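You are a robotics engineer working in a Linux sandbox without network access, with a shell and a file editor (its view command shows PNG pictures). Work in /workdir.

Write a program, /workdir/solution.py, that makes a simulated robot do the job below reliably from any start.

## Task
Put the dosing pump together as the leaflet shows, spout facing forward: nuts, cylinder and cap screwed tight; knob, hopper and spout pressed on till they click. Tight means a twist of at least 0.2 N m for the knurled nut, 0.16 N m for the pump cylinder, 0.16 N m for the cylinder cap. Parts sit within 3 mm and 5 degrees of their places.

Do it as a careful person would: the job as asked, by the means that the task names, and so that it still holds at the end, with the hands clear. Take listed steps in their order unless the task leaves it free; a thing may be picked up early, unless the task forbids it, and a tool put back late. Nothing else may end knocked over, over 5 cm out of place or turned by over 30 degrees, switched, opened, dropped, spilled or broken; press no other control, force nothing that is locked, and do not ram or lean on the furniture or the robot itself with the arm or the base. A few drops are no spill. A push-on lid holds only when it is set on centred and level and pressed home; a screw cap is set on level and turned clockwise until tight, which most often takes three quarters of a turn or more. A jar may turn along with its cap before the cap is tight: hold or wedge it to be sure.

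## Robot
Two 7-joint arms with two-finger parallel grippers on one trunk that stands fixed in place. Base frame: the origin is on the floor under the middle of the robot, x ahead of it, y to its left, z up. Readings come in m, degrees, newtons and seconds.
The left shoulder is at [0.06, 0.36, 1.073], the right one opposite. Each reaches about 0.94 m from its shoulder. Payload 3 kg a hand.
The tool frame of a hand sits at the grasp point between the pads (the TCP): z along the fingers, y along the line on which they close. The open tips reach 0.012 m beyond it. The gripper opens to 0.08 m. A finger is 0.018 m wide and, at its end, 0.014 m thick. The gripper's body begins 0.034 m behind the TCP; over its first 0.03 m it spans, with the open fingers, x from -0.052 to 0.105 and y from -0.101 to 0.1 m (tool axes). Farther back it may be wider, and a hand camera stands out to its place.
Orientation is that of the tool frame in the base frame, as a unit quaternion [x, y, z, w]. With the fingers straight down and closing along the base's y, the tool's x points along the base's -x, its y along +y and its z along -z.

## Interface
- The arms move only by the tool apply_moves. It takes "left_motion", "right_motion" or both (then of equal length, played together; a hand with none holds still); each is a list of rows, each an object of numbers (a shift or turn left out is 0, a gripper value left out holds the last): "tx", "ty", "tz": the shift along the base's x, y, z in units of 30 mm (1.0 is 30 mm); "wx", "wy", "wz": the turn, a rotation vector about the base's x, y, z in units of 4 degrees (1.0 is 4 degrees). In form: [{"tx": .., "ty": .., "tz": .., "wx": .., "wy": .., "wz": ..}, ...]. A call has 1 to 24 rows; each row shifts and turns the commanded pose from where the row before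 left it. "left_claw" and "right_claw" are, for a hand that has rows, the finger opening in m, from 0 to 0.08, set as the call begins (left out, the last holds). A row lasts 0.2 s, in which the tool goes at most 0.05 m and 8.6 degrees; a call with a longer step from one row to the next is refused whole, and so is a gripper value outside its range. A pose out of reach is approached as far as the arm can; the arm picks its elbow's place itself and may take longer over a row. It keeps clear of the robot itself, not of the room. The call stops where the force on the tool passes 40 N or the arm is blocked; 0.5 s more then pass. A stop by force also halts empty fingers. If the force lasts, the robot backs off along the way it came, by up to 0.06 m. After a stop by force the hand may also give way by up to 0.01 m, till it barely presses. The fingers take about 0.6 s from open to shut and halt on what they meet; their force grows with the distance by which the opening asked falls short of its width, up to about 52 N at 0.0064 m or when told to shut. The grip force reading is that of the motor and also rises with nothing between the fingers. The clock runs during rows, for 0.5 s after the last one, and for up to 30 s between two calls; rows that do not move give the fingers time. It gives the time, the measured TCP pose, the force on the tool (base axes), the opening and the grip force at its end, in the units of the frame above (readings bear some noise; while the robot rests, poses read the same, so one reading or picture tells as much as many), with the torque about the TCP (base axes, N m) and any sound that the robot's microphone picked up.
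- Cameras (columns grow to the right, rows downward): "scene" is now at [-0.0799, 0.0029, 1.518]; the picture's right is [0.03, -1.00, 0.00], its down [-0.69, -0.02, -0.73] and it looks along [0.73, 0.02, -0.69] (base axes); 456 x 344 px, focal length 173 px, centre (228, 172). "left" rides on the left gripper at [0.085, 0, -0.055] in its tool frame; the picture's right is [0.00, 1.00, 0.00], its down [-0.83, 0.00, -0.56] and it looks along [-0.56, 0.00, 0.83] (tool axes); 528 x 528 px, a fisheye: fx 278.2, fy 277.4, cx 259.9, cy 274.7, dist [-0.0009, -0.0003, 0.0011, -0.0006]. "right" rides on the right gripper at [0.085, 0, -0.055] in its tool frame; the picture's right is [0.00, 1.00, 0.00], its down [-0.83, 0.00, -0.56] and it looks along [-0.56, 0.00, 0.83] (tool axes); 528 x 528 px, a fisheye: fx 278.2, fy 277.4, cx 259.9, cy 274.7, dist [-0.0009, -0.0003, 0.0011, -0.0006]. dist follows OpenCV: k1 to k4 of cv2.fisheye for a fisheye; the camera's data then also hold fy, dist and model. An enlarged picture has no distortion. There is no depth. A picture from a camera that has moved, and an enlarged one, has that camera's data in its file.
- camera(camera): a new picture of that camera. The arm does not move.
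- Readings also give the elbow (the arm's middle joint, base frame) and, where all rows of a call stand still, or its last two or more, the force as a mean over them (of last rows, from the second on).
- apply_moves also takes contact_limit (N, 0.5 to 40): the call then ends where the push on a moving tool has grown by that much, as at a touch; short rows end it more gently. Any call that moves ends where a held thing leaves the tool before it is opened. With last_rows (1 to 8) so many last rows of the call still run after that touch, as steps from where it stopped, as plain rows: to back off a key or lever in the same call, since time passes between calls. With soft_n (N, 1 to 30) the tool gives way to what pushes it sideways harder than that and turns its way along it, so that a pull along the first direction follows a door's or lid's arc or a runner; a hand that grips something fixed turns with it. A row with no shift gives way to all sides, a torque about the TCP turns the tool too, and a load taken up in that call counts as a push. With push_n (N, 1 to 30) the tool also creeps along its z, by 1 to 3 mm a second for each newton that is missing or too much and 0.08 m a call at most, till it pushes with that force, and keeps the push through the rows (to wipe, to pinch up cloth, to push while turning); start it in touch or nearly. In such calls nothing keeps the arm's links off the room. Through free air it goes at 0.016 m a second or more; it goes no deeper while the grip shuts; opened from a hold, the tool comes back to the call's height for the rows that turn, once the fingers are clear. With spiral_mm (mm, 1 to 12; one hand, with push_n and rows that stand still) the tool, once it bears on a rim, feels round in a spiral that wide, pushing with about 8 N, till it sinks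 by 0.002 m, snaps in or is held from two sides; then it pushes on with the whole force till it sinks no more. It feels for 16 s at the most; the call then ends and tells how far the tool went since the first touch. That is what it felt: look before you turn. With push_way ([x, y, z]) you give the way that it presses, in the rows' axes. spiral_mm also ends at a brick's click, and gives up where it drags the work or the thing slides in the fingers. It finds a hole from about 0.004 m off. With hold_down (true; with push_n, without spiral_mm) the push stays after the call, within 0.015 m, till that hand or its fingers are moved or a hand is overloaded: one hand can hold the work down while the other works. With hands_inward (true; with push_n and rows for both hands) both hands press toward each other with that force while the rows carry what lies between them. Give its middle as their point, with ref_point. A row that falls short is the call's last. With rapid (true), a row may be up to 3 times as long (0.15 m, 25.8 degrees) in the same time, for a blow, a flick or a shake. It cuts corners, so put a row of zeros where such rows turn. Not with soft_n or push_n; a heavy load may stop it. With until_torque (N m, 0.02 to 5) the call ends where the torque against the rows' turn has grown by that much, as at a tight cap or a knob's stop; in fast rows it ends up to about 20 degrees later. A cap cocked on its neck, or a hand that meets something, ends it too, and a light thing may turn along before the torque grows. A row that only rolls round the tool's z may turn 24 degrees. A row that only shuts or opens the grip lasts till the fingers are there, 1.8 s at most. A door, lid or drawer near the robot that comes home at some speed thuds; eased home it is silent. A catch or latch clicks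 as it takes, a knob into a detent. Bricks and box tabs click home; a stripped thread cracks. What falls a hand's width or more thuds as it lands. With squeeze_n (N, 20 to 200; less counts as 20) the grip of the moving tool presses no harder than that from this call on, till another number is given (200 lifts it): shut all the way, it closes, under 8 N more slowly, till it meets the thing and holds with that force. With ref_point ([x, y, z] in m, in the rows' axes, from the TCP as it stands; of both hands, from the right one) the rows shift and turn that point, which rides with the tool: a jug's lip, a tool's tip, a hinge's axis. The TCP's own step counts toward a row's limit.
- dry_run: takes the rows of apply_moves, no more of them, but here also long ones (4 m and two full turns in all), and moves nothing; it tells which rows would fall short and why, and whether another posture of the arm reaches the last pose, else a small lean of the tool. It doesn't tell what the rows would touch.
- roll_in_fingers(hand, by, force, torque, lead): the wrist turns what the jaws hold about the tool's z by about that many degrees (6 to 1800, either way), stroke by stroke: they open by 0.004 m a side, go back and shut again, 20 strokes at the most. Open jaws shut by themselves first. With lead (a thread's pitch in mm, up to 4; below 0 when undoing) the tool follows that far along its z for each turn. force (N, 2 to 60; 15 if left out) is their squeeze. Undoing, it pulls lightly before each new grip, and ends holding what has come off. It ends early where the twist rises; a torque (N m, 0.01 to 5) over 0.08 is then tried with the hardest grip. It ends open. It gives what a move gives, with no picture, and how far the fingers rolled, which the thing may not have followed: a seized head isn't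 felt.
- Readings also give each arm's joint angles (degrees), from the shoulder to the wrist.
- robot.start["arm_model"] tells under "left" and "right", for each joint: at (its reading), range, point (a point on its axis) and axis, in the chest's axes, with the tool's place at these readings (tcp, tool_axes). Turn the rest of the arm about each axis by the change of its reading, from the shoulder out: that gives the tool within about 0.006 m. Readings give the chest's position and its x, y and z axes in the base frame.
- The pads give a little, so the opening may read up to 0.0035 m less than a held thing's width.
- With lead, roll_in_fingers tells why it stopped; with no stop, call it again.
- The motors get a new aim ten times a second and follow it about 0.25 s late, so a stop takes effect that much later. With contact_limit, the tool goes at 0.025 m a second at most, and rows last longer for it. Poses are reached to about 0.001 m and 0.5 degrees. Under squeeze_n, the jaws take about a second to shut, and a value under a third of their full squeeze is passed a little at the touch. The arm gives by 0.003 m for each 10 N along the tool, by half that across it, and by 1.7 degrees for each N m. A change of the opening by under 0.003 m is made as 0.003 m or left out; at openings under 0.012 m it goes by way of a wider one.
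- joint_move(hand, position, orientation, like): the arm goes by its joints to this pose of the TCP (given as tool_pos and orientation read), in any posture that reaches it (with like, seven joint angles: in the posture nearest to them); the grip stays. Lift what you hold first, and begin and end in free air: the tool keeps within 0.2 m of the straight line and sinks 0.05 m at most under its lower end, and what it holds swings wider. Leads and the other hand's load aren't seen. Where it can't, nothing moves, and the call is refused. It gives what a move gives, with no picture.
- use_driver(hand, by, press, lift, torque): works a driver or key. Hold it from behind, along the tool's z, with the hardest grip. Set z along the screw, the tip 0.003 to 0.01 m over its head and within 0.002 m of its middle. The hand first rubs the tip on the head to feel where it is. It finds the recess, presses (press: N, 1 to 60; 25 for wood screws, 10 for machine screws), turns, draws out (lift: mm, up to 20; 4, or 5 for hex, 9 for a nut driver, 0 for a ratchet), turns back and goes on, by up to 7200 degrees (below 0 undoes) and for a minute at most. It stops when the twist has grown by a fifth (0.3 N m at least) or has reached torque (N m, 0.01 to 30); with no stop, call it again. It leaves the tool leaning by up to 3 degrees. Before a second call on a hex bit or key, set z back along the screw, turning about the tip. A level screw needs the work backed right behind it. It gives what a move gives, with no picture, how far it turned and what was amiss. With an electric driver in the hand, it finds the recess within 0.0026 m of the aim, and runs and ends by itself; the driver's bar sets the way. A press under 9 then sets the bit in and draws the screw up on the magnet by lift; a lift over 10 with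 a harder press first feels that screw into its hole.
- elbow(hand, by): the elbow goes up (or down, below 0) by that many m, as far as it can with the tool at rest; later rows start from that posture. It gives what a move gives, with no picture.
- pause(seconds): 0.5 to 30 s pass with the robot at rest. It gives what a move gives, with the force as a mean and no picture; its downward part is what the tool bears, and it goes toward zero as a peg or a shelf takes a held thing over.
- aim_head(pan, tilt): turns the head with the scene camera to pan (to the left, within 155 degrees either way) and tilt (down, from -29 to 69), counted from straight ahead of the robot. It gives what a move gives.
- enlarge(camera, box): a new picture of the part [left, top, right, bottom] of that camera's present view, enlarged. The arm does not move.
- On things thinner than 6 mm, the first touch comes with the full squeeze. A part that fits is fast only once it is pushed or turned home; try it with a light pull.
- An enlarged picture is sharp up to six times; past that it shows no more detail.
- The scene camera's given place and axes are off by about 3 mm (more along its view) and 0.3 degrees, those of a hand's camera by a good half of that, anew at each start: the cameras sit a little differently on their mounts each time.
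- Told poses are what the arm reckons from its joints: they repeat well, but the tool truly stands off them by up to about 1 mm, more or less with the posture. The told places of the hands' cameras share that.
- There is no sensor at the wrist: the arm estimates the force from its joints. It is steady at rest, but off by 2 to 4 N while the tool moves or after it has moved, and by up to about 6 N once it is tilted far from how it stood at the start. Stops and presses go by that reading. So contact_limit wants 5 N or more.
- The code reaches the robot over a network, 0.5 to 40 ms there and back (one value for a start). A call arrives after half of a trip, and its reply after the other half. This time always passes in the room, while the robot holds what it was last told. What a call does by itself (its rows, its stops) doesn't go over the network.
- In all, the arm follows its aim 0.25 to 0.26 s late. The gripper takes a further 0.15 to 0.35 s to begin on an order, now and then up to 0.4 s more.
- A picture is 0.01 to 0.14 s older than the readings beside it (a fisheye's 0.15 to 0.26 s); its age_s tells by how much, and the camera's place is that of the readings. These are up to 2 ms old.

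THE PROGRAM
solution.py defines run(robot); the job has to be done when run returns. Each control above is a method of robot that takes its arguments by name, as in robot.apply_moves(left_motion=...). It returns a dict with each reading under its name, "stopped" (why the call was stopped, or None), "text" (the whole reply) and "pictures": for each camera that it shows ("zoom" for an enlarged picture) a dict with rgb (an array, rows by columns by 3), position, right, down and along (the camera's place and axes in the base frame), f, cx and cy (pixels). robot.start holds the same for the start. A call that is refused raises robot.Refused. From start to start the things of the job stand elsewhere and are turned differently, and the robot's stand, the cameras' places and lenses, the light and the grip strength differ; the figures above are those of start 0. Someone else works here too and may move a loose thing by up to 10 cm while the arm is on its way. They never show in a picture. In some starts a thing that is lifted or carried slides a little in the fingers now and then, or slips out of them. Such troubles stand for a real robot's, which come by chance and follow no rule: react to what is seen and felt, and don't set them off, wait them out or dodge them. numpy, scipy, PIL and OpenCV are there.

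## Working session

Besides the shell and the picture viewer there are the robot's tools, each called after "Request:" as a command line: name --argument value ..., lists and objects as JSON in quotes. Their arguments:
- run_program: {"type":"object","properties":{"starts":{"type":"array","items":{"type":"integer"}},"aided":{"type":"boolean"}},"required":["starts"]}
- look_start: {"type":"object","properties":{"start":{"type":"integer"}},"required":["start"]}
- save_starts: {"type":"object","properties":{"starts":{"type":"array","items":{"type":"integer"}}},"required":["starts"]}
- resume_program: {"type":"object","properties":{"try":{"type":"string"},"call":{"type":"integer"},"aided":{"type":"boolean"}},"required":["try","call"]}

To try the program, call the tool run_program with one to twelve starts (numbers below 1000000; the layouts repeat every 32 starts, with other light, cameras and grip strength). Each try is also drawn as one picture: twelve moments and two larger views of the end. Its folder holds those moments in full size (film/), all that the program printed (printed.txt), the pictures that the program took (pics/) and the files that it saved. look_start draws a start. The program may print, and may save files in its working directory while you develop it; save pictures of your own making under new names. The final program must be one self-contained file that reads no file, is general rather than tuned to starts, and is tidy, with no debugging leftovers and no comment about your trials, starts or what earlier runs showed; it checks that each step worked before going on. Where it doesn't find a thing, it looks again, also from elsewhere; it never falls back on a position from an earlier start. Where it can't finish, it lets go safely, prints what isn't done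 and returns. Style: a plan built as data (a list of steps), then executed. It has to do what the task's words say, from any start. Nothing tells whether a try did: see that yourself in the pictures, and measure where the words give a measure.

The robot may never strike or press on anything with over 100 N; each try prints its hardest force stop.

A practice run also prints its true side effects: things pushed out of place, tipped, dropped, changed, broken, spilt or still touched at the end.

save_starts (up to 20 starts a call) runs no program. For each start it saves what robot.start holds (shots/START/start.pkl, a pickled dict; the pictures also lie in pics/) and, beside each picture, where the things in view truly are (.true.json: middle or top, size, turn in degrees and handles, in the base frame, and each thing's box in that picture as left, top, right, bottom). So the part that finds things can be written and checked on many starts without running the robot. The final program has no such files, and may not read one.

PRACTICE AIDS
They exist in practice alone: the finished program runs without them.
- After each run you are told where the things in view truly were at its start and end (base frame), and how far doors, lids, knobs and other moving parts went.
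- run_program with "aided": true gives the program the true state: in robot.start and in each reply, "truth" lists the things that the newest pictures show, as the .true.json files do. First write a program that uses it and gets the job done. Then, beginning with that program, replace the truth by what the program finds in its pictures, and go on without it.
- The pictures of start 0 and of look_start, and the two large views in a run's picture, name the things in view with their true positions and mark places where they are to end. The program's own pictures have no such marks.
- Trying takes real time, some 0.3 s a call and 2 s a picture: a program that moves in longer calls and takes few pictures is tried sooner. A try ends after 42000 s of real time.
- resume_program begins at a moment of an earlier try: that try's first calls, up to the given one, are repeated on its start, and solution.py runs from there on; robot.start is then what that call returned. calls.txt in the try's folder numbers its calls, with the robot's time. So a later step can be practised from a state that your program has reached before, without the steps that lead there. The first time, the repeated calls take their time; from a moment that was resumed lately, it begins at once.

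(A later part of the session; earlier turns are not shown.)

Request:
run_program --starts '[311,312,313,314,315,316,317,318,319,320,321,322]' --aided false

```text
start 311: the program ran to its end; ended at 866 s after 439 calls; force stops 0; side effects: none; picture: runs/065_start311/film.png
truly, at the start (base frame, m): pump stand middle [0.768, 0.151, 0.78], turned -100.0 degrees; valve block middle [0.824, 0.523, 0.76], turned -5.0 degrees; pump gasket middle [0.817, 0.442, 0.758], turned -5.0 degrees; valve cover middle [0.809, 0.361, 0.755], turned -5.0 degrees; valve seat middle [0.744, -0.095, 0.757], turned -90.0 degrees; valve ball middle [0.678, -0.095, 0.753], turned -90.0 degrees; valve seat middle [0.744, -0.171, 0.757], turned -90.0 degrees; valve ball middle [0.678, -0.171, 0.753], turned -90.0 degrees; pump piston middle [0.876, -0.171, 0.795], turned -90.0 degrees; knurled nut middle [0.678, -0.247, 0.754], turned -90.0 degrees; knurled nut middle [0.744, -0.247, 0.754], turned -90.0 degrees; pump cylinder middle [0.876, -0.095, 0.783], turned -90.0 degrees; cylinder cap middle [0.81, -0.095, 0.753], turned -90.0 degrees; piston knob middle [0.81, -0.171, 0.756], turned -90.0 degrees; pump hopper middle [0.876, -0.247, 0.791], turned -90.0 degrees; pump spout middle [0.805, -0.262, 0.767], turned 0.0 degrees
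truly, at the end (base frame, m): pump stand middle [0.681, 0.088, 0.78], turned -55.0 degrees; valve block middle [0.681, 0.088, 0.769], turned -55.0 degrees; pump gasket middle [0.68, 0.088, 0.785], turned -55.0 degrees; valve cover middle [0.681, 0.089, 0.797], turned -55.0 degrees; valve seat middle [0.712, 0.043, 0.778], turned -84.0 degrees; valve ball middle [0.712, 0.043, 0.78], turned -85.0 degrees; valve seat middle [0.649, 0.133, 0.778], turned -66.0 degrees; valve ball middle [0.649, 0.133, 0.78], turned -70.0 degrees; pump piston middle [0.681, 0.089, 0.862], turned -70.0 degrees; knurled nut middle [0.628, 0.164, 0.816], turned -80.0 degrees; knurled nut middle [0.734, 0.012, 0.816], turned -95.0 degrees; pump cylinder middle [0.681, 0.089, 0.835], turned -67.0 degrees; cylinder cap middle [0.681, 0.089, 0.872], turned -71.0 degrees; piston knob middle [0.681, 0.089, 0.915], turned -70.0 degrees; pump hopper middle [0.65, 0.134, 0.843], turned -55.0 degrees; pump spout middle [0.696, 0.032, 0.819], turned -56.0 degrees
Done: finding the parts
Done: bringing the stand within reach
Done: setting the block in
Done: setting the seat in on the IN side
Done: setting the seat in on the OUT side
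Done: setting the ball in on the IN side
Done: setting the ball in on the OUT side
Done: setting the gasket in
Done: setting the cover in
Done: setting the nut in on the IN side, screwing it tight
Done: setting the nut in on the OUT side, screwing it tight
Done: setting the cylinder in, screwing it tight
Done: setting the piston in
Done: setting the cap in, screwing it tight
Done: setting the knob in, pressing it on
Done: setting the hopper in on the IN side, pressing it on
Done: setting the spout in on the OUT side, turning it to face forward, pressing it on

start 312: the program ran to its end; ended at 798 s after 436 calls; force stops 0; side effects: none; picture: runs/065_start312/film.png
truly, at the start (base frame, m): pump stand middle [0.722, 0.101, 0.78], turned -42.0 degrees; valve block middle [0.698, 0.514, 0.76], turned 27.0 degrees; pump gasket middle [0.735, 0.442, 0.758], turned 27.0 degrees; valve cover middle [0.772, 0.37, 0.755], turned 27.0 degrees; valve seat middle [0.721, -0.148, 0.757], turned -104.0 degrees; valve ball middle [0.657, -0.133, 0.753], turned -104.0 degrees; valve seat middle [0.704, -0.222, 0.757], turned -104.0 degrees; valve ball middle [0.64, -0.206, 0.753], turned -104.0 degrees; pump piston middle [0.832, -0.253, 0.795], turned -104.0 degrees; knurled nut middle [0.622, -0.28, 0.754], turned -104.0 degrees; knurled nut middle [0.686, -0.296, 0.754], turned -104.0 degrees; pump cylinder middle [0.85, -0.179, 0.783], turned -104.0 degrees; cylinder cap middle [0.786, -0.163, 0.753], turned -104.0 degrees; piston knob middle [0.768, -0.237, 0.756], turned -104.0 degrees; pump hopper middle [0.814, -0.327, 0.791], turned -104.0 degrees; pump spout middle [0.742, -0.324, 0.767], turned -14.0 degrees
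truly, at the end (base frame, m): pump stand middle [0.666, 0.091, 0.78], turned -53.0 degrees; valve block middle [0.666, 0.091, 0.769], turned -53.0 degrees; pump gasket middle [0.666, 0.09, 0.785], turned -53.0 degrees; valve cover middle [0.666, 0.09, 0.797], turned -53.0 degrees; valve seat middle [0.699, 0.047, 0.778], turned -96.0 degrees; valve ball middle [0.699, 0.047, 0.78], turned -97.0 degrees; valve seat middle [0.633, 0.135, 0.778], turned -77.0 degrees; valve ball middle [0.632, 0.135, 0.78], turned -81.0 degrees; pump piston middle [0.667, 0.09, 0.862], turned -83.0 degrees; knurled nut middle [0.61, 0.165, 0.816], turned -90.0 degrees; knurled nut middle [0.722, 0.016, 0.816], turned -105.0 degrees; pump cylinder middle [0.666, 0.09, 0.835], turned -80.0 degrees; cylinder cap middle [0.666, 0.09, 0.872], turned -81.0 degrees; piston knob middle [0.667, 0.09, 0.915], turned -81.0 degrees; pump hopper middle [0.633, 0.134, 0.843], turned -66.0 degrees; pump spout middle [0.683, 0.035, 0.819], turned -54.0 degrees
Done: finding the parts
Done: bringing the stand within reach
Done: setting the block in
Done: setting the seat in on the IN side
Done: setting the seat in on the OUT side
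Done: setting the ball in on the IN side
Done: setting the ball in on the OUT side
Done: setting the gasket in
Done: setting the cover in
Done: setting the nut in on the IN side, screwing it tight
Done: setting the nut in on the OUT side, screwing it tight
Done: setting the cylinder in, screwing it tight
Done: setting the piston in
Done: setting the cap in, screwing it tight
Done: setting the knob in, pressing it on
Done: setting the hopper in on the IN side, pressing it on
Done: setting the spout in on the OUT side, turning it to face forward, pressing it on

start 313: the program ran to its end; ended at 1069 s after 508 calls; force stops 0; side effects: none; picture: runs/065_start313/film.png
truly, at the start (base frame, m): pump stand middle [0.76, 0.123, 0.78], turned -148.0 degrees; valve block middle [0.805, 0.508, 0.76], turned 0.0 degrees; pump gasket middle [0.805, 0.427, 0.758], turned 0.0 degrees; valve cover middle [0.805, 0.346, 0.755], turned 0.0 degrees; valve seat middle [0.755, -0.096, 0.757], turned -94.0 degrees; valve ball middle [0.689, -0.091, 0.753], turned -94.0 degrees; valve seat middle [0.749, -0.172, 0.757], turned -94.0 degrees; valve ball middle [0.683, -0.167, 0.753], turned -94.0 degrees; pump piston middle [0.881, -0.181, 0.795], turned -94.0 degrees; knurled nut middle [0.678, -0.243, 0.754], turned -94.0 degrees; knurled nut middle [0.744, -0.248, 0.754], turned -94.0 degrees; pump cylinder middle [0.886, -0.106, 0.783], turned -94.0 degrees; cylinder cap middle [0.821, -0.101, 0.753], turned -94.0 degrees; piston knob middle [0.815, -0.177, 0.756], turned -94.0 degrees; pump hopper middle [0.875, -0.257, 0.791], turned -94.0 degrees; pump spout middle [0.804, -0.267, 0.767], turned -4.0 degrees
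truly, at the end (base frame, m): pump stand middle [0.683, 0.094, 0.78], turned 130.0 degrees; valve block middle [0.683, 0.095, 0.769], turned -50.0 degrees; pump gasket middle [0.683, 0.094, 0.785], turned -50.0 degrees; valve cover middle [0.684, 0.095, 0.797], turned 130.0 degrees; valve seat middle [0.647, 0.137, 0.778], turned -67.0 degrees; valve ball middle [0.648, 0.137, 0.78], turned -87.0 degrees; valve seat middle [0.719, 0.053, 0.778], turned -85.0 degrees; valve ball middle [0.719, 0.052, 0.78], turned -88.0 degrees; pump piston middle [0.684, 0.095, 0.862], turned -65.0 degrees; knurled nut middle [0.743, 0.023, 0.816], turned -89.0 degrees; knurled nut middle [0.624, 0.165, 0.816], turned -77.0 degrees; pump cylinder middle [0.684, 0.095, 0.835], turned -46.0 degrees; cylinder cap middle [0.684, 0.095, 0.872], turned -73.0 degrees; piston knob middle [0.684, 0.095, 0.915], turned -69.0 degrees; pump hopper middle [0.719, 0.053, 0.843], turned -25.0 degrees; pump spout middle [0.664, 0.15, 0.819], turned 129.0 degrees
Done: finding the parts
Done: bringing the stand within reach
Done: setting the block in
Done: setting the seat in on the IN side
Done: setting the seat in on the OUT side
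Done: setting the ball in on the IN side
Done: setting the ball in on the OUT side
Done: setting the gasket in
Done: setting the cover in
Done: setting the nut in on the IN side, screwing it tight
Done: setting the nut in on the OUT side, screwing it tight
Setback in setting the cylinder in, screwing it tight: the cylinder didn't go in
Setback in setting the cylinder in, screwing it tight: the cylinder didn't go in
Done: setting the cylinder in, screwing it tight
Done: setting the piston in
Done: setting the cap in, screwing it tight
Done: setting the knob in, pressing it on
Done: setting the hopper in on the IN side, pressing it on
Done: setting the spout in on the OUT side, turning it to face forward, pressing it on

start 314: the program ran to its end; ended at 769 s after 416 calls; force stops 0; side effects: none; picture: runs/065_start314/film.png
truly, at the start (base frame, m): pump stand middle [0.764, 0.063, 0.78], turned 119.0 degrees; valve block middle [0.754, 0.454, 0.76], turned 2.0 degrees; pump gasket middle [0.757, 0.373, 0.758], turned 2.0 degrees; valve cover middle [0.76, 0.292, 0.755], turned 2.0 degrees; valve seat middle [0.782, -0.166, 0.757], turned -102.0 degrees; valve ball middle [0.717, -0.153, 0.753], turned -102.0 degrees; valve seat middle [0.766, -0.24, 0.757], turned -102.0 degrees; valve ball middle [0.701, -0.227, 0.753], turned -102.0 degrees; pump piston middle [0.895, -0.267, 0.795], turned -102.0 degrees; knurled nut middle [0.686, -0.301, 0.754], turned -102.0 degrees; knurled nut middle [0.75, -0.315, 0.754], turned -102.0 degrees; pump cylinder middle [0.911, -0.193, 0.783], turned -102.0 degrees; cylinder cap middle [0.846, -0.18, 0.753], turned -102.0 degrees; piston knob middle [0.831, -0.254, 0.756], turned -102.0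 degrees; pump hopper middle [0.88, -0.342, 0.791], turned -102.0 degrees; pump spout middle [0.807, -0.342, 0.767], turned -12.0 degrees
truly, at the end (base frame, m): pump stand middle [0.693, 0.061, 0.78], turned 119.0 degrees; valve block middle [0.693, 0.061, 0.769], turned -61.0 degrees; pump gasket middle [0.693, 0.061, 0.785], turned -61.0 degrees; valve cover middle [0.693, 0.061, 0.797], turned 119.0 degrees; valve seat middle [0.667, 0.109, 0.778], turned -85.0 degrees; valve ball middle [0.666, 0.109, 0.78], turned -89.0 degrees; valve seat middle [0.719, 0.012, 0.778], turned -85.0 degrees; valve ball middle [0.719, 0.013, 0.78], turned -91.0 degrees; pump piston middle [0.693, 0.061, 0.862], turned -72.0 degrees; knurled nut middle [0.738, -0.021, 0.816], turned -104.0 degrees; knurled nut middle [0.648, 0.142, 0.816], turned -83.0 degrees; pump cylinder middle [0.693, 0.061, 0.835], turned -72.0 degrees; cylinder cap middle [0.693, 0.061, 0.872], turned -85.0 degrees; piston knob middle [0.693, 0.061, 0.915], turned -73.0 degrees; pump hopper middle [0.719, 0.012, 0.843], turned -29.0 degrees; pump spout middle [0.685, 0.118, 0.819], turned 117.0 degrees
Done: finding the parts
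Done: bringing the stand within reach
Done: setting the block in
Done: setting the seat in on the IN side
Done: setting the seat in on the OUT side
Done: setting the ball in on the IN side
Done: setting the ball in on the OUT side
Done: setting the gasket in
Done: setting the cover in
Done: setting the nut in on the IN side, screwing it tight
Done: setting the nut in on the OUT side, screwing it tight
Done: setting the cylinder in, screwing it tight
Done: setting the piston in
Done: setting the cap in, screwing it tight
Done: setting the knob in, pressing it on
Done: setting the hopper in on the IN side, pressing it on
Done: setting the spout in on the OUT side, turning it to face forward, pressing it on

start 315: the program ran to its end; ended at 867 s after 446 calls; force stops 0; side effects: none; picture: runs/065_start315/film.png
truly, at the start (base frame, m): pump stand middle [0.728, 0.08, 0.78], turned -145.0 degrees; valve block middle [0.71, 0.447, 0.76], turned 12.0 degrees; pump gasket middle [0.728, 0.368, 0.758], turned 12.0 degrees; valve cover middle [0.745, 0.289, 0.755], turned 12.0 degrees; valve seat middle [0.739, -0.196, 0.757], turned -106.0 degrees; valve ball middle [0.676, -0.178, 0.753], turned -106.0 degrees; valve seat middle [0.718, -0.269, 0.757], turned -106.0 degrees; valve ball middle [0.655, -0.251, 0.753], turned -106.0 degrees; pump piston middle [0.845, -0.306, 0.795], turned -106.0 degrees; knurled nut middle [0.634, -0.324, 0.754], turned -106.0 degrees; knurled nut middle [0.698, -0.342, 0.754], turned -106.0 degrees; pump cylinder middle [0.866, -0.233, 0.783], turned -106.0 degrees; cylinder cap middle [0.803, -0.215, 0.753], turned -106.0 degrees; piston knob middle [0.782, -0.288, 0.756], turned -106.0 degrees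; pump hopper middle [0.824, -0.379, 0.791], turned -106.0 degrees; pump spout middle [0.752, -0.374, 0.767], turned -16.0 degrees
truly, at the end (base frame, m): pump stand middle [0.647, 0.002, 0.78], turned -127.0 degrees; valve block middle [0.648, 0.002, 0.769], turned -127.0 degrees; pump gasket middle [0.647, 0.002, 0.785], turned 53.0 degrees; valve cover middle [0.647, 0.002, 0.797], turned -127.0 degrees; valve seat middle [0.614, -0.042, 0.778], turned -84.0 degrees; valve ball middle [0.682, 0.046, 0.78], turned -83.0 degrees; valve seat middle [0.681, 0.046, 0.778], turned -85.0 degrees; valve ball middle [0.615, -0.042, 0.78], turned -84.0 degrees; pump piston middle [0.647, 0.002, 0.862], turned -85.0 degrees; knurled nut middle [0.703, 0.076, 0.816], turned -91.0 degrees; knurled nut middle [0.59, -0.072, 0.816], turned -107.0 degrees; pump cylinder middle [0.647, 0.002, 0.835], turned -83.0 degrees; cylinder cap middle [0.647, 0.002, 0.872], turned -73.0 degrees; piston knob middle [0.647, 0.002, 0.915], turned -83.0 degrees; pump hopper middle [0.68, 0.046, 0.843], turned -82.0 degrees; pump spout middle [0.598, -0.029, 0.819], turned -128.0 degrees
Done: finding the parts
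Done: bringing the stand within reach
Done: setting the block in
Done: setting the seat in on the IN side
Done: setting the seat in on the OUT side
Done: setting the ball in on the IN side
Done: setting the ball in on the OUT side
Done: setting the gasket in
Done: setting the cover in
Done: setting the nut in on the IN side, screwing it tight
Done: setting the nut in on the OUT side, screwing it tight
Done: setting the cylinder in, screwing it tight
Done: setting the piston in
Done: setting the cap in, screwing it tight
Done: setting the knob in, pressing it on
Done: setting the hopper in on the IN side, pressing it on
Done: setting the spout in on the OUT side, turning it to face forward, pressing it on

start 316: the program ran to its end; ended at 941 s after 500 calls; force stops 0; side effects: none; picture: runs/065_start316/film.png
truly, at the start (base frame, m): pump stand middle [0.826, 0.131, 0.78], turned -51.0 degrees; valve block middle [0.823, 0.567, 0.76], turned -14.0 degrees; pump gasket middle [0.803, 0.488, 0.758], turned -14.0 degrees; valve cover middle [0.783, 0.41, 0.755], turned -14.0 degrees; valve seat middle [0.726, -0.094, 0.757], turned -91.0 degrees; valve ball middle [0.66, -0.093, 0.753], turned -91.0 degrees; valve seat middle [0.725, -0.17, 0.757], turned -91.0 degrees; valve ball middle [0.659, -0.169, 0.753], turned -91.0 degrees; pump piston middle [0.857, -0.173, 0.795], turned -91.0 degrees; knurled nut middle [0.658, -0.245, 0.754], turned -91.0 degrees; knurled nut middle [0.724, -0.246, 0.754], turned -91.0 degrees; pump cylinder middle [0.858, -0.097, 0.783], turned -91.0 degrees; cylinder cap middle [0.792, -0.096, 0.753], turned -91.0 degrees; piston knob middle [0.791, -0.172, 0.756], turned -91.0 degrees; pump hopper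 middle [0.856, -0.249, 0.791], turned -91.0 degrees; pump spout middle [0.785, -0.262, 0.767], turned -1.0 degrees
truly, at the end (base frame, m): pump stand middle [0.684, 0.09, 0.78], turned -53.0 degrees; valve block middle [0.684, 0.091, 0.769], turned -53.0 degrees; pump gasket middle [0.684, 0.09, 0.785], turned -53.0 degrees; valve cover middle [0.684, 0.09, 0.797], turned -53.0 degrees; valve seat middle [0.717, 0.046, 0.778], turned -84.0 degrees; valve ball middle [0.651, 0.135, 0.78], turned -69.0 degrees; valve seat middle [0.65, 0.135, 0.778], turned -68.0 degrees; valve ball middle [0.717, 0.046, 0.78], turned -84.0 degrees; pump piston middle [0.684, 0.09, 0.862], turned -68.0 degrees; knurled nut middle [0.628, 0.165, 0.816], turned -116.0 degrees; knurled nut middle [0.739, 0.015, 0.816], turned -112.0 degrees; pump cylinder middle [0.684, 0.09, 0.835], turned -69.0 degrees; cylinder cap middle [0.684, 0.09, 0.872], turned -68.0 degrees; piston knob middle [0.684, 0.09, 0.915], turned -72.0 degrees; pump hopper middle [0.651, 0.134, 0.843], turned -54.0 degrees; pump spout middle [0.7, 0.034, 0.819], turned -54.0 degrees
Done: finding the parts
Done: bringing the stand within reach
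Done: setting the block in
Done: setting the seat in on the IN side
Done: setting the seat in on the OUT side
Done: setting the ball in on the IN side
Done: setting the ball in on the OUT side
Done: setting the gasket in
Done: setting the cover in
Setback in setting the nut in on the IN side, screwing it tight: stopped in row 4 (right hand): the held thing left the tool; the commanded pose is now the measured one
Done: setting the nut in on the IN side, screwing it tight
Setback in setting the nut in on the OUT side, screwing it tight: the nut is not where it was
Setback in setting the nut in on the OUT side, screwing it tight: stopped in row 4 (right hand): the held thing left the tool; the commanded pose is now the measured one
Done: setting the nut in on the OUT side, screwing it tight
Done: setting the cylinder in, screwing it tight
Done: setting the piston in
Done: setting the cap in, screwing it tight
Done: setting the knob in, pressing it on
Done: setting the hopper in on the IN side, pressing it on
Done: setting the spout in on the OUT side, turning it to face forward, pressing it on

start 317: the program ran to its end; ended at 834 s after 413 calls; force stops 0; side effects: none; picture: runs/065_start317/film.png
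truly, at the start (base frame, m): pump stand middle [0.71, -0.008, 0.78], turned -43.0 degrees; valve block middle [0.726, 0.39, 0.76], turned 3.0 degrees; pump gasket middle [0.73, 0.309, 0.758], turned 3.0 degrees; valve cover middle [0.734, 0.229, 0.755], turned 3.0 degrees; valve seat middle [0.723, -0.222, 0.757], turned -102.0 degrees; valve ball middle [0.659, -0.208, 0.753], turned -102.0 degrees; valve seat middle [0.707, -0.296, 0.757], turned -102.0 degrees; valve ball middle [0.643, -0.282, 0.753], turned -102.0 degrees; pump piston middle [0.837, -0.323, 0.795], turned -102.0 degrees; knurled nut middle [0.627, -0.357, 0.754], turned -102.0 degrees; knurled nut middle [0.692, -0.37, 0.754], turned -102.0 degrees; pump cylinder middle [0.852, -0.249, 0.783], turned -102.0 degrees; cylinder cap middle [0.788, -0.235, 0.753], turned -102.0 degrees; piston knob middle [0.772, -0.31, 0.756], turned -102.0 degrees; pump hopper middle [0.821, -0.398, 0.791], turned -102.0 degrees; pump spout middle [0.748, -0.398, 0.767], turned -12.0 degrees
truly, at the end (base frame, m): pump stand middle [0.71, -0.008, 0.78], turned -43.0 degrees; valve block middle [0.71, -0.009, 0.769], turned -44.0 degrees; pump gasket middle [0.71, -0.009, 0.785], turned -43.0 degrees; valve cover middle [0.709, -0.009, 0.797], turned -43.0 degrees; valve seat middle [0.749, -0.046, 0.778], turned -86.0 degrees; valve ball middle [0.75, -0.046, 0.78], turned -85.0 degrees; valve seat middle [0.67, 0.029, 0.778], turned -69.0 degrees; valve ball middle [0.67, 0.03, 0.78], turned -68.0 degrees; pump piston middle [0.709, -0.009, 0.862], turned -70.0 degrees; knurled nut middle [0.642, 0.056, 0.816], turned -98.0 degrees; knurled nut middle [0.777, -0.072, 0.816], turned -108.0 degrees;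 pump cylinder middle [0.709, -0.009, 0.835], turned -85.0 degrees; cylinder cap middle [0.709, -0.009, 0.872], turned -86.0 degrees; piston knob middle [0.709, -0.009, 0.915], turned -71.0 degrees; pump hopper middle [0.669, 0.029, 0.843], turned -71.0 degrees; pump spout middle [0.735, -0.061, 0.819], turned -43.0 degrees
Done: finding the parts
Done: bringing the stand within reach
Done: setting the block in
Done: setting the seat in on the IN side
Done: setting the seat in on the OUT side
Done: setting the ball in on the IN side
Done: setting the ball in on the OUT side
Done: setting the gasket in
Done: setting the cover in
Done: setting the nut in on the IN side, screwing it tight
Done: setting the nut in on the OUT side, screwing it tight
Done: setting the cylinder in, screwing it tight
Done: setting the piston in
Done: setting the cap in, screwing it tight
Done: setting the knob in, pressing it on
Done: setting the hopper in on the IN side, pressing it on
Done: setting the spout in on the OUT side, turning it to face forward, pressing it on

start 318: the program ran to its end; ended at 926 s after 475 calls; force stops 0; side effects: none; picture: runs/065_start318/film.png
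truly, at the start (base frame, m): pump stand middle [0.805, 0.15, 0.78], turned 18.0 degrees; valve block middle [0.816, 0.472, 0.76], turned 3.0 degrees; pump gasket middle [0.82, 0.391, 0.758], turned 3.0 degrees; valve cover middle [0.825, 0.31, 0.755], turned 3.0 degrees; valve seat middle [0.746, -0.086, 0.757], turned -87.0 degrees; valve ball middle [0.68, -0.09, 0.753], turned -87.0 degrees; valve seat middle [0.75, -0.162, 0.757], turned -87.0 degrees; valve ball middle [0.684, -0.166, 0.753], turned -87.0 degrees; pump piston middle [0.882, -0.155, 0.795], turned -87.0 degrees; knurled nut middle [0.688, -0.242, 0.754], turned -87.0 degrees; knurled nut middle [0.754, -0.238, 0.754], turned -87.0 degrees; pump cylinder middle [0.877, -0.079, 0.783], turned -87.0 degrees; cylinder cap middle [0.812, -0.083, 0.753], turned -87.0 degrees; piston knob middle [0.816, -0.159, 0.756], turned -87.0 degrees; pump hopper middle [0.886, -0.231, 0.791], turned -87.0 degrees; pump spout middle [0.816, -0.25, 0.767], turned 3.0 degrees
truly, at the end (base frame, m): pump stand middle [0.687, 0.098, 0.78], turned -53.0 degrees; valve block middle [0.687, 0.098, 0.769], turned 127.0 degrees; pump gasket middle [0.687, 0.097, 0.785], turned -53.0 degrees; valve cover middle [0.687, 0.097, 0.797], turned -53.0 degrees; valve seat middle [0.721, 0.053, 0.778], turned -80.0 degrees; valve ball middle [0.721, 0.053, 0.78], turned -80.0 degrees; valve seat middle [0.654, 0.141, 0.778], turned -62.0 degrees; valve ball middle [0.654, 0.141, 0.78], turned -65.0 degrees; pump piston middle [0.687, 0.097, 0.862], turned -66.0 degrees; knurled nut middle [0.744, 0.024, 0.816], turned -90.0 degrees; knurled nut middle [0.631, 0.172, 0.816], turned -77.0 degrees; pump cylinder middle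 [0.687, 0.097, 0.835], turned -65.0 degrees; cylinder cap middle [0.687, 0.097, 0.872], turned -71.0 degrees; piston knob middle [0.687, 0.097, 0.915], turned -64.0 degrees; pump hopper middle [0.654, 0.141, 0.843], turned -65.0 degrees; pump spout middle [0.705, 0.041, 0.819], turned -52.0 degrees
Done: finding the parts
Done: bringing the stand within reach
Done: setting the block in
Done: setting the seat in on the IN side
Done: setting the seat in on the OUT side
Done: setting the ball in on the IN side
Done: setting the ball in on the OUT side
Done: setting the gasket in
Done: setting the cover in
Done: setting the nut in on the IN side, screwing it tight
Done: setting the nut in on the OUT side, screwing it tight
Done: setting the cylinder in, screwing it tight
Done: setting the piston in
Done: setting the cap in, screwing it tight
Done: setting the knob in, pressing it on
Done: setting the hopper in on the IN side, pressing it on
Done: setting the spout in on the OUT side, turning it to face forward, pressing it on

start 319: the program ran to its end; ended at 884 s after 440 calls; force stops 1, the hardest at 40 N; side effects: none; picture: runs/065_start319/film.png
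truly, at the start (base frame, m): pump stand middle [0.739, 0.093, 0.78], turned -151.0 degrees; valve block middle [0.822, 0.494, 0.76], turned -9.0 degrees; pump gasket middle [0.809, 0.414, 0.758], turned -9.0 degrees; valve cover middle [0.796, 0.334, 0.755], turned -9.0 degrees; valve seat middle [0.767, -0.114, 0.757], turned -100.0 degrees; valve ball middle [0.702, -0.103, 0.753], turned -100.0 degrees; valve seat middle [0.754, -0.189, 0.757], turned -100.0 degrees; valve ball middle [0.689, -0.178, 0.753], turned -100.0 degrees; pump piston middle [0.884, -0.211, 0.795], turned -100.0 degrees; knurled nut middle [0.677, -0.253, 0.754], turned -100.0 degrees; knurled nut middle [0.742, -0.264, 0.754], turned -100.0 degrees; pump cylinder middle [0.897, -0.136, 0.783], turned -100.0 degrees; cylinder cap middle [0.832, -0.125, 0.753], turned -100.0 degrees; piston knob middle [0.819, -0.2, 0.756], turned -100.0 degrees; pump hopper middle [0.872, -0.286, 0.791], turned -100.0 degrees; pump spout middle [0.799, -0.289, 0.767], turned -10.0 degrees
truly, at the end (base frame, m): pump stand middle [0.682, 0.091, 0.78], turned -56.0 degrees; valve block middle [0.682, 0.092, 0.769], turned -56.0 degrees; pump gasket middle [0.683, 0.091, 0.785], turned -56.0 degrees; valve cover middle [0.682, 0.091, 0.797], turned -56.0 degrees; valve seat middle [0.713, 0.046, 0.778], turned -80.0 degrees; valve ball middle [0.652, 0.138, 0.78], turned -80.0 degrees; valve seat middle [0.651, 0.137, 0.778], turned -80.0 degrees; valve ball middle [0.714, 0.046, 0.78], turned -82.0 degrees; pump piston middle [0.682, 0.091, 0.862], turned -79.0 degrees; knurled nut middle [0.63, 0.168, 0.816], turned -86.0 degrees; knurled nut middle [0.734, 0.014, 0.816], turned -104.0 degrees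; pump cylinder middle [0.682, 0.091, 0.835], turned -80.0 degrees; cylinder cap middle [0.682, 0.091, 0.872], turned -79.0 degrees; piston knob middle [0.682, 0.091, 0.915], turned -81.0 degrees; pump hopper middle [0.651, 0.137, 0.843], turned -95.0 degrees; pump spout middle [0.696, 0.035, 0.819], turned -58.0 degrees
Done: finding the parts
Done: bringing the stand within reach
Done: setting the block in
Done: setting the seat in on the IN side
Done: setting the seat in on the OUT side
Done: setting the ball in on the IN side
Done: setting the ball in on the OUT side
Done: setting the gasket in
Done: setting the cover in
Done: setting the nut in on the IN side, screwing it tight
Done: setting the nut in on the OUT side, screwing it tight
Done: setting the cylinder in, screwing it tight
Done: setting the piston in
Done: setting the cap in, screwing it tight
Done: setting the knob in, pressing it on
Done: setting the hopper in on the IN side, pressing it on
Done: setting the spout in on the OUT side, turning it to face forward, pressing it on

start 320: the program ran to its end; ended at 735 s after 403 calls; force stops 1, the hardest at 41 N; side effects: none; picture: runs/065_start320/film.png
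truly, at the start (base frame, m): pump stand middle [0.694, 0.069, 0.78], turned 60.0 degrees; valve block middle [0.712, 0.459, 0.76], turned 16.0 degrees; pump gasket middle [0.734, 0.382, 0.758], turned 16.0 degrees; valve cover middle [0.757, 0.304, 0.755], turned 16.0 degrees; valve seat middle [0.71, -0.204, 0.757], turned -82.0 degrees; valve ball middle [0.645, -0.212, 0.753], turned -82.0 degrees; valve seat middle [0.72, -0.279, 0.757], turned -82.0 degrees; valve ball middle [0.655, -0.288, 0.753], turned -82.0 degrees; pump piston middle [0.851, -0.261, 0.795], turned -82.0 degrees; knurled nut middle [0.665, -0.363, 0.754], turned -82.0 degrees; knurled nut middle [0.73, -0.354, 0.754], turned -82.0 degrees; pump cylinder middle [0.841, -0.186, 0.783], turned -82.0 degrees; cylinder cap middle [0.775, -0.195, 0.753], turned -82.0 degrees; piston knob middle [0.785, -0.27, 0.756], turned -82.0 degrees; pump hopper middle [0.861, -0.337, 0.791], turned -82.0 degrees; pump spout middle [0.793, -0.361, 0.767], turned 8.0 degrees
truly, at the end (base frame, m): pump stand middle [0.654, 0.005, 0.78], turned 59.0 degrees; valve block middle [0.654, 0.006, 0.769], turned -121.0 degrees; pump gasket middle [0.655, 0.005, 0.785], turned 59.0 degrees; valve cover middle [0.654, 0.006, 0.797], turned 59.0 degrees; valve seat middle [0.626, -0.042, 0.778], turned -69.0 degrees; valve ball middle [0.683, 0.052, 0.78], turned -68.0 degrees; valve seat middle [0.683, 0.052, 0.778], turned -54.0 degrees; valve ball middle [0.626, -0.042, 0.78], turned -52.0 degrees; pump piston middle [0.655, 0.006, 0.862], turned -52.0 degrees; knurled nut middle [0.607, -0.075, 0.816], turned -74.0 degrees; knurled nut middle [0.702, 0.085, 0.816], turned -76.0 degrees; pump cylinder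 middle [0.654, 0.006, 0.835], turned -69.0 degrees; cylinder cap middle [0.654, 0.006, 0.872], turned -69.0 degrees; piston knob middle [0.655, 0.006, 0.915], turned -53.0 degrees; pump hopper middle [0.626, -0.041, 0.843], turned -37.0 degrees; pump spout middle [0.7, 0.044, 0.819], turned 61.0 degrees
Done: finding the parts
Done: bringing the stand within reach
Done: setting the block in
Done: setting the seat in on the IN side
Done: setting the seat in on the OUT side
Done: setting the ball in on the IN side
Done: setting the ball in on the OUT side
Done: setting the gasket in
Done: setting the cover in
Done: setting the nut in on the IN side, screwing it tight
Done: setting the nut in on the OUT side, screwing it tight
Done: setting the cylinder in, screwing it tight
Done: setting the piston in
Done: setting the cap in, screwing it tight
Done: setting the knob in, pressing it on
Done: setting the hopper in on the IN side, pressing it on
Done: setting the spout in on the OUT side, turning it to face forward, pressing it on

start 321: the program ran to its end; ended at 830 s after 409 calls; force stops 0; side effects: none; picture: runs/065_start321/film.png
truly, at the start (base frame, m): pump stand middle [0.776, 0.034, 0.78], turned 71.0 degrees; valve block middle [0.81, 0.416, 0.76], turned -13.0 degrees; pump gasket middle [0.792, 0.337, 0.758], turned -13.0 degrees; valve cover middle [0.774, 0.258, 0.755], turned -13.0 degrees; valve seat middle [0.772, -0.204, 0.757], turned -92.0 degrees; valve ball middle [0.706, -0.201, 0.753], turned -92.0 degrees; valve seat middle [0.77, -0.28, 0.757], turned -92.0 degrees; valve ball middle [0.704, -0.277, 0.753], turned -92.0 degrees; pump piston middle [0.901, -0.284, 0.795], turned -92.0 degrees; knurled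 nut middle [0.701, -0.353, 0.754], turned -92.0 degrees; knurled nut middle [0.767, -0.356, 0.754], turned -92.0 degrees; pump cylinder middle [0.904, -0.208, 0.783], turned -92.0 degrees; cylinder cap middle [0.838, -0.206, 0.753], turned -92.0 degrees; piston knob middle [0.836, -0.282, 0.756], turned -92.0 degrees; pump hopper middle [0.899, -0.36, 0.791], turned -92.0 degrees; pump spout middle [0.828, -0.372, 0.767], turned -2.0 degrees
truly, at the end (base frame, m): pump stand middle [0.696, 0.035, 0.78], turned 108.0 degrees; valve block middle [0.697, 0.034, 0.769], turned -72.0 degrees; pump gasket middle [0.697, 0.034, 0.785], turned -72.0 degrees; valve cover middle [0.697, 0.034, 0.797], turned 108.0 degrees; valve seat middle [0.714, -0.018, 0.778], turned -74.0 degrees; valve ball middle [0.715, -0.019, 0.78], turned -73.0 degrees; valve seat middle [0.681, 0.086, 0.778], turned -58.0 degrees; valve ball middle [0.681, 0.086, 0.78], turned -59.0 degrees; pump piston middle [0.698, 0.035, 0.862], turned -60.0 degrees; knurled nut middle [0.725, -0.053, 0.816], turned -100.0 degrees; knurled nut middle [0.667, 0.123, 0.816], turned -84.0 degrees; pump cylinder middle [0.697, 0.034, 0.835], turned -74.0 degrees; cylinder cap middle [0.697, 0.034, 0.872], turned -74.0 degrees; piston knob middle [0.698, 0.035, 0.915], turned -59.0 degrees; pump hopper middle [0.714, -0.018, 0.843], turned -58.0 degrees; pump spout middle [0.699, 0.093, 0.819], turned 109.0 degrees
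Done: finding the parts
Done: bringing the stand within reach
Done: setting the block in
Done: setting the seat in on the IN side
Done: setting the seat in on the OUT side
Done: setting the ball in on the IN side
Done: setting the ball in on the OUT side
Done: setting the gasket in
Done: setting the cover in
Done: setting the nut in on the IN side, screwing it tight
Done: setting the nut in on the OUT side, screwing it tight
Done: setting the cylinder in, screwing it tight
Done: setting the piston in
Done: setting the cap in, screwing it tight
Done: setting the knob in, pressing it on
Done: setting the hopper in on the IN side, pressing it on
Done: setting the spout in on the OUT side, turning it to face forward, pressing it on

start 322: the program ran to its end; ended at 835 s after 443 calls; force stops 0; side effects: none; picture: runs/065_start322/film.png
truly, at the start (base frame, m): pump stand middle [0.73, 0.05, 0.78], turned -163.0 degrees; valve block middle [0.697, 0.456, 0.76], turned 24.0 degrees; pump gasket middle [0.73, 0.382, 0.758], turned 24.0 degrees; valve cover middle [0.763, 0.308, 0.755], turned 24.0 degrees; valve seat middle [0.72, -0.208, 0.757], turned -90.0 degrees; valve ball middle [0.654, -0.208, 0.753], turned -90.0 degrees; valve seat middle [0.72, -0.284, 0.757], turned -90.0 degrees; valve ball middle [0.654, -0.284, 0.753], turned -90.0 degrees; pump piston middle [0.852, -0.284, 0.795], turned -90.0 degrees; knurled nut middle [0.654, -0.36, 0.754], turned -90.0 degrees; knurled nut middle [0.72, -0.36, 0.754], turned -90.0 degrees; pump cylinder middle [0.852, -0.208, 0.783], turned -90.0 degrees; cylinder cap middle [0.786, -0.208, 0.753], turned -90.0 degrees; piston knob middle [0.786, -0.284, 0.756], turned -90.0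 degrees; pump hopper middle [0.852, -0.36, 0.791], turned -90.0 degrees; pump spout middle [0.781, -0.374, 0.767], turned 0.0 degrees
truly, at the end (base frame, m): pump stand middle [0.658, -0.022, 0.78], turned -144.0 degrees; valve block middle [0.657, -0.022, 0.769], turned 36.0 degrees; pump gasket middle [0.657, -0.022, 0.785], turned 36.0 degrees; valve cover middle [0.656, -0.022, 0.797], turned -144.0 degrees; valve seat middle [0.613, -0.054, 0.778], turned -67.0 degrees; valve ball middle [0.701, 0.011, 0.78], turned -71.0 degrees; valve seat middle [0.701, 0.011, 0.778], turned -70.0 degrees; valve ball middle [0.613, -0.054, 0.78], turned -66.0 degrees; pump piston middle [0.657, -0.022, 0.862], turned -69.0 degrees; knurled nut middle [0.733, 0.033, 0.816], turned -78.0 degrees; knurled nut middle [0.583, -0.077, 0.816], turned -94.0 degrees; pump cylinder middle [0.656, -0.022, 0.835], turned -62.0 degrees; cylinder cap middle [0.656, -0.022, 0.872], turned -66.0 degrees; piston knob middle [0.657, -0.022, 0.915], turned -82.0 degrees; pump hopper middle [0.701, 0.01, 0.843], turned 175.0 degrees; pump spout middle [0.6, -0.038, 0.819], turned -143.0 degrees
Done: finding the parts
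Done: bringing the stand within reach
Done: setting the block in
Done: setting the seat in on the IN side
Done: setting the seat in on the OUT side
Done: setting the ball in on the IN side
Done: setting the ball in on the OUT side
Done: setting the gasket in
Done: setting the cover in
Done: setting the nut in on the IN side, screwing it tight
Done: setting the nut in on the OUT side, screwing it tight
Done: setting the cylinder in, screwing it tight
Done: setting the piston in
Done: setting the cap in, screwing it tight
Setback in setting the knob in, pressing it on: the knob is not where it was
Done: setting the knob in, pressing it on
Done: setting the hopper in on the IN side, pressing it on
Done: setting the spout in on the OUT side, turning it to face forward, pressing it on
```

```bash
cd /workdir && ls runs/065_start311 && head -c 1500 runs/065_start311/calls.txt && echo ... && grep -n "roll_in" runs/065_start311/calls.txt | cut -c1-300; cat tools/tight.py
```

```text
calls.txt
film
film.png
pics
printed.txt
solution.py
1 2.2 s apply_moves
2 2.3 s camera
3 6.3 s apply_moves
4 6.3 s enlarge
5 9.1 s apply_moves
6 9.1 s enlarge
7 11.9 s apply_moves
8 11.9 s enlarge
9 12.6 s camera
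10 15.8 s enlarge
11 15.9 s enlarge
12 15.9 s enlarge
13 16.0 s enlarge
14 23.9 s apply_moves
15 26.6 s apply_moves
16 26.6 s camera
17 30.6 s apply_moves
18 30.7 s enlarge
19 33.5 s apply_moves
20 33.5 s enlarge
21 36.3 s apply_moves
22 36.3 s enlarge
23 37.0 s camera
24 39.8 s camera
25 47.2 s apply_moves
26 47.3 s camera
27 55.8 s apply_moves
28 55.8 s enlarge
29 59.0 s apply_moves
30 60.5 s apply_moves
31 63.0 s apply_moves
32 63.9 s apply_moves
33 65.9 s apply_moves
34 66.8 s apply_moves
35 69.0 s apply_moves
36 69.0 s camera
37 77.4 s apply_moves
38 77.5 s enlarge
39 80.7 s apply_moves
40 82.0 s apply_moves
41 88.5 s apply_moves
42 89.4 s apply_moves
43 90.5 s apply_moves
44 91.5 s apply_moves
45 94.2 s apply_moves
46 94.2 s camera
47 100.8 s apply_moves
48 100.8 s enlarge
49 104.0 s apply_moves
50 105.5 s apply_moves
51 107.2 s apply_moves
52 108.1 s apply_moves
53 110.1 s apply_moves
54 111.0 s apply_moves
55 113.1 s apply_moves
56 113.2 s camera
57 119.5 s apply_moves
58 119.5 s enlarge
59 122.6 s apply_moves
60 124.0 s apply_moves
61 125.6 s apply_moves
62 126.5 s apply_moves
63 128.5 s apply_moves
64 129.4 s apply_moves
65 131.6 s apply_moves
66 131.7 s camera
67 140.0 s apply_moves
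68 140.1 s enlarge
69 141.5 s apply_moves
70 143.3 s apply_moves
71 144.6 s apply_moves
72 145.7 s apply_moves
73 149.3 s appl...
230:230 413.2 s roll_in_fingers
232:232 425.7 s roll_in_fingers
234:234 446.5 s roll_in_fingers
236:236 460.4 s roll_in_fingers
277:277 573.0 s roll_in_fingers
279:279 587.5 s roll_in_fingers
309:309 654.7 s roll_in_fingers
352:352 743.4 s roll_in_fingers
# turn of each screwed part against the stand, beyond whole turns, from its release to the check
import sys,re,glob,pickle,numpy as np
for run in sorted(glob.glob(f'/workdir/runs/{sys.argv[1]}*')):
    step=None; pics={}
    for l in open(run+'/log.txt'):
        m=re.search(r'=== step (\d+)',l)
        if m: step=int(m[1]); screwing=False
        if 'until_torque' in l or 'roll_' in l: screwing=True
        m=re.search(r'picture (\d+)',l)
        if m and step in (9,10,11,13):
            if not screwing: pics[step]=[int(m[1])]
            else: pics[step].append(int(m[1]))
    out=run[-7:]
    for step,ns in pics.items():
        vals=[]
        for n in ns:
            d=pickle.load(open(f'{run}/v/{n:03d}.pkl','rb')); T=d['truth']; S=d['state']['stand']
            u={9:-.093,10:.093}.get(step,0); at=S[:2,3]+u*S[:2,0]
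            k={9:'nut',10:'nut',11:'pump cylinder',13:'cap'}[step]
            t=min((t for t in T if k in t['name']),key=lambda t:np.hypot(*(t['centre'][:2]-at)),default=None); s=[t for t in T if 'stand' in t['name']]
            if t and s: vals.append(t['yaw']-s[0]['yaw'])
        out+=f' | {step}: '+' '.join(f'{(vals[0]-v+180)%360-180:.0f}' for v in dict.fromkeys(vals[1:]))
    print(out)
--
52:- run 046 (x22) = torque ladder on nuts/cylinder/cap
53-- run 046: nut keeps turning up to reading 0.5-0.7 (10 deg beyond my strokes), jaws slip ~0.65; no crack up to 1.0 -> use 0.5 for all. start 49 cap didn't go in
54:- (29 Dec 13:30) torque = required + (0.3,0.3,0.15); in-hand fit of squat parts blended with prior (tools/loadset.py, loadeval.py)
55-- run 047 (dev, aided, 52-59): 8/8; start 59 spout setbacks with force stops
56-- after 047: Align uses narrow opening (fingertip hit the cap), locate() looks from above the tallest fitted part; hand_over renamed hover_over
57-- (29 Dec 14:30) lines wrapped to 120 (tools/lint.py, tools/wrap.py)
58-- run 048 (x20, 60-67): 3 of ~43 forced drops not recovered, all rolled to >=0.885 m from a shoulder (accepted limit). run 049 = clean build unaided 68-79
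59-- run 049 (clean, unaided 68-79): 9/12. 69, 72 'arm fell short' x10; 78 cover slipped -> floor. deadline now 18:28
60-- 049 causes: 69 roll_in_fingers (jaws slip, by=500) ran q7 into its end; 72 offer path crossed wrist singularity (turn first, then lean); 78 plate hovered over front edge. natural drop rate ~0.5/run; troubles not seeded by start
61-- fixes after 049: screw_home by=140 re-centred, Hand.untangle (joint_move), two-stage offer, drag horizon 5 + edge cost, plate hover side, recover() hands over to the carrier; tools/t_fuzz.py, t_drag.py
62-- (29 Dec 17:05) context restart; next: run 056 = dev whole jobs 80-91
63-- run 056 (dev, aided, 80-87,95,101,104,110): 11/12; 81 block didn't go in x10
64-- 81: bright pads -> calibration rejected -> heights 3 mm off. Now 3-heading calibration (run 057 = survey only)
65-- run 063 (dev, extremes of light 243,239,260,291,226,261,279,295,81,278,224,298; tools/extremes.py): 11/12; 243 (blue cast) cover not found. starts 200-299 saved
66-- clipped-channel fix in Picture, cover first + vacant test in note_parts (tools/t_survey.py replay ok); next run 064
```

View /workdir/runs/065_start316/film.png

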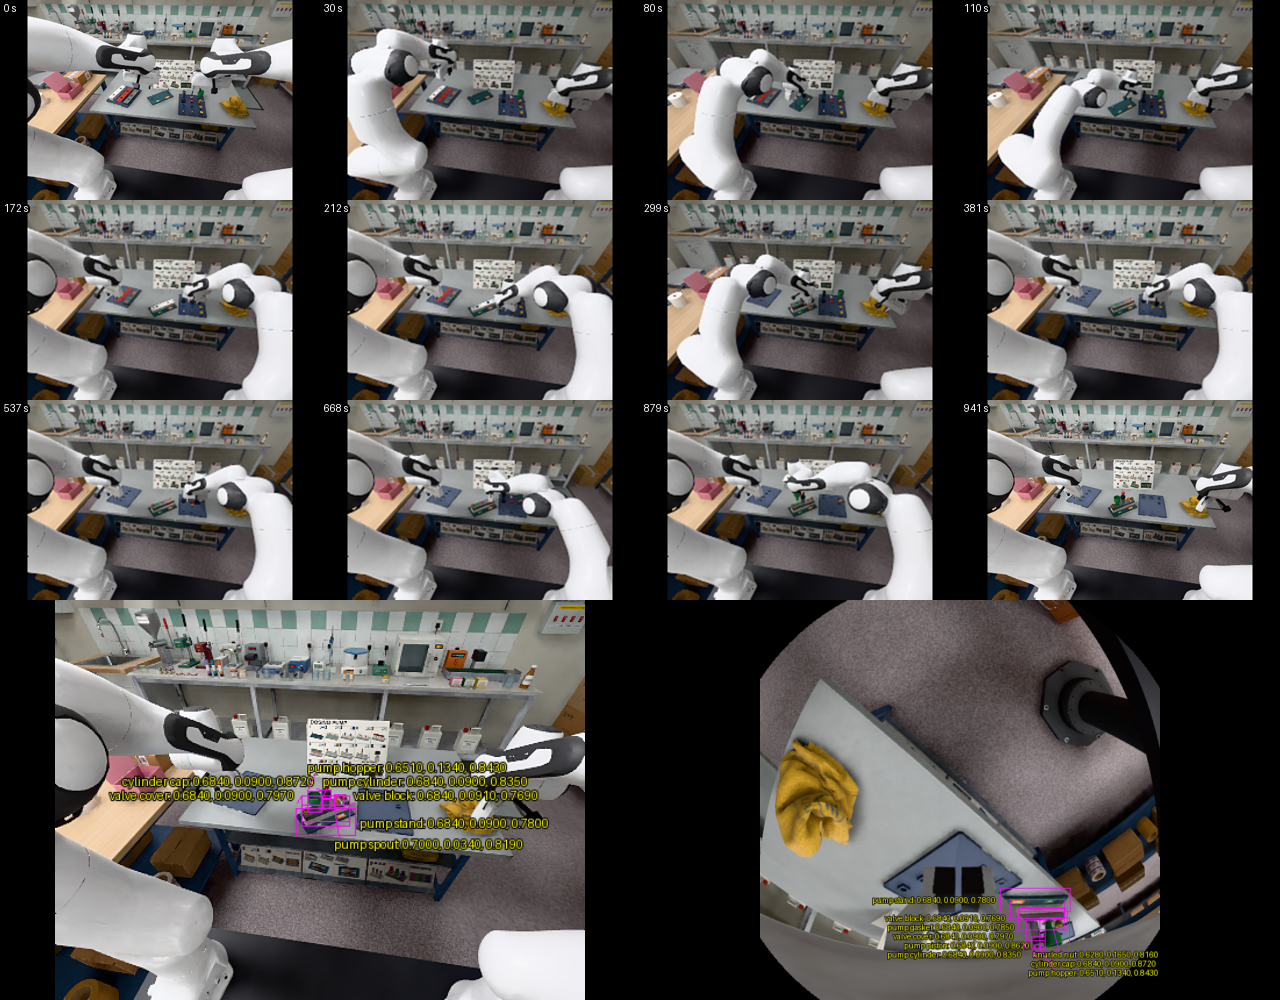

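```bash
cd /workdir && ls runs/065_start311/pics | tail -5; ls runs/065_start311/film; cat tools/mont.py | head -30; files=""; for r in runs/065_start*; do files="$files $(ls $r/pics/*.png | tail -1)"; done; echo $files; python3 tools/mont.py /tmp/last065.png 4 0.6 $files; cat runs/065_start311/printed.txt | head -5
```

```text
478_zoom.png
486_zoom.json
486_zoom.png
487_zoom.json
487_zoom.png
00_0s.png
01_31s.png
02_77s.png
03_107s.png
04_140s.png
05_198s.png
06_249s.png
07_347s.png
08_446s.png
09_573s.png
10_785s.png
11_866s.png
import sys, cv2, numpy as np
# mont.py out cols scale files...
out=sys.argv[1]; cols=int(sys.argv[2]); sc=float(sys.argv[3]); fs=sys.argv[4:]
ims=[cv2.resize(cv2.imread(f),None,fx=sc,fy=sc,interpolation=cv2.INTER_CUBIC if sc>1 else cv2.INTER_AREA) for f in fs]
h=max(i.shape[0] for i in ims); w=max(i.shape[1] for i in ims)
rows=(len(ims)+cols-1)//cols
M=np.zeros((rows*h,cols*w,3),np.uint8)
for k,i in enumerate(ims):
    cv2.putText(i,fs[k].split('/')[-1][:-4],(3,12),0,0.45,(0,255,255),1)
    M[k//cols*h:k//cols*h+i.shape[0],k%cols*w:k%cols*w+i.shape[1]]=i
cv2.imwrite(out,M)
runs/065_start311/pics/487_zoom.png runs/065_start312/pics/484_zoom.png runs/065_start313/pics/557_zoom.png runs/065_start314/pics/464_zoom.png runs/065_start315/pics/496_zoom.png runs/065_start316/pics/549_zoom.png runs/065_start317/pics/462_zoom.png runs/065_start318/pics/522_zoom.png runs/065_start319/pics/486_zoom.png runs/065_start320/pics/449_zoom.png runs/065_start321/pics/456_zoom.png runs/065_start322/pics/491_zoom.png
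Done: finding the parts
Done: bringing the stand within reach
Done: setting the block in
Done: setting the seat in on the IN side
Done: setting the seat in on the OUT side
```

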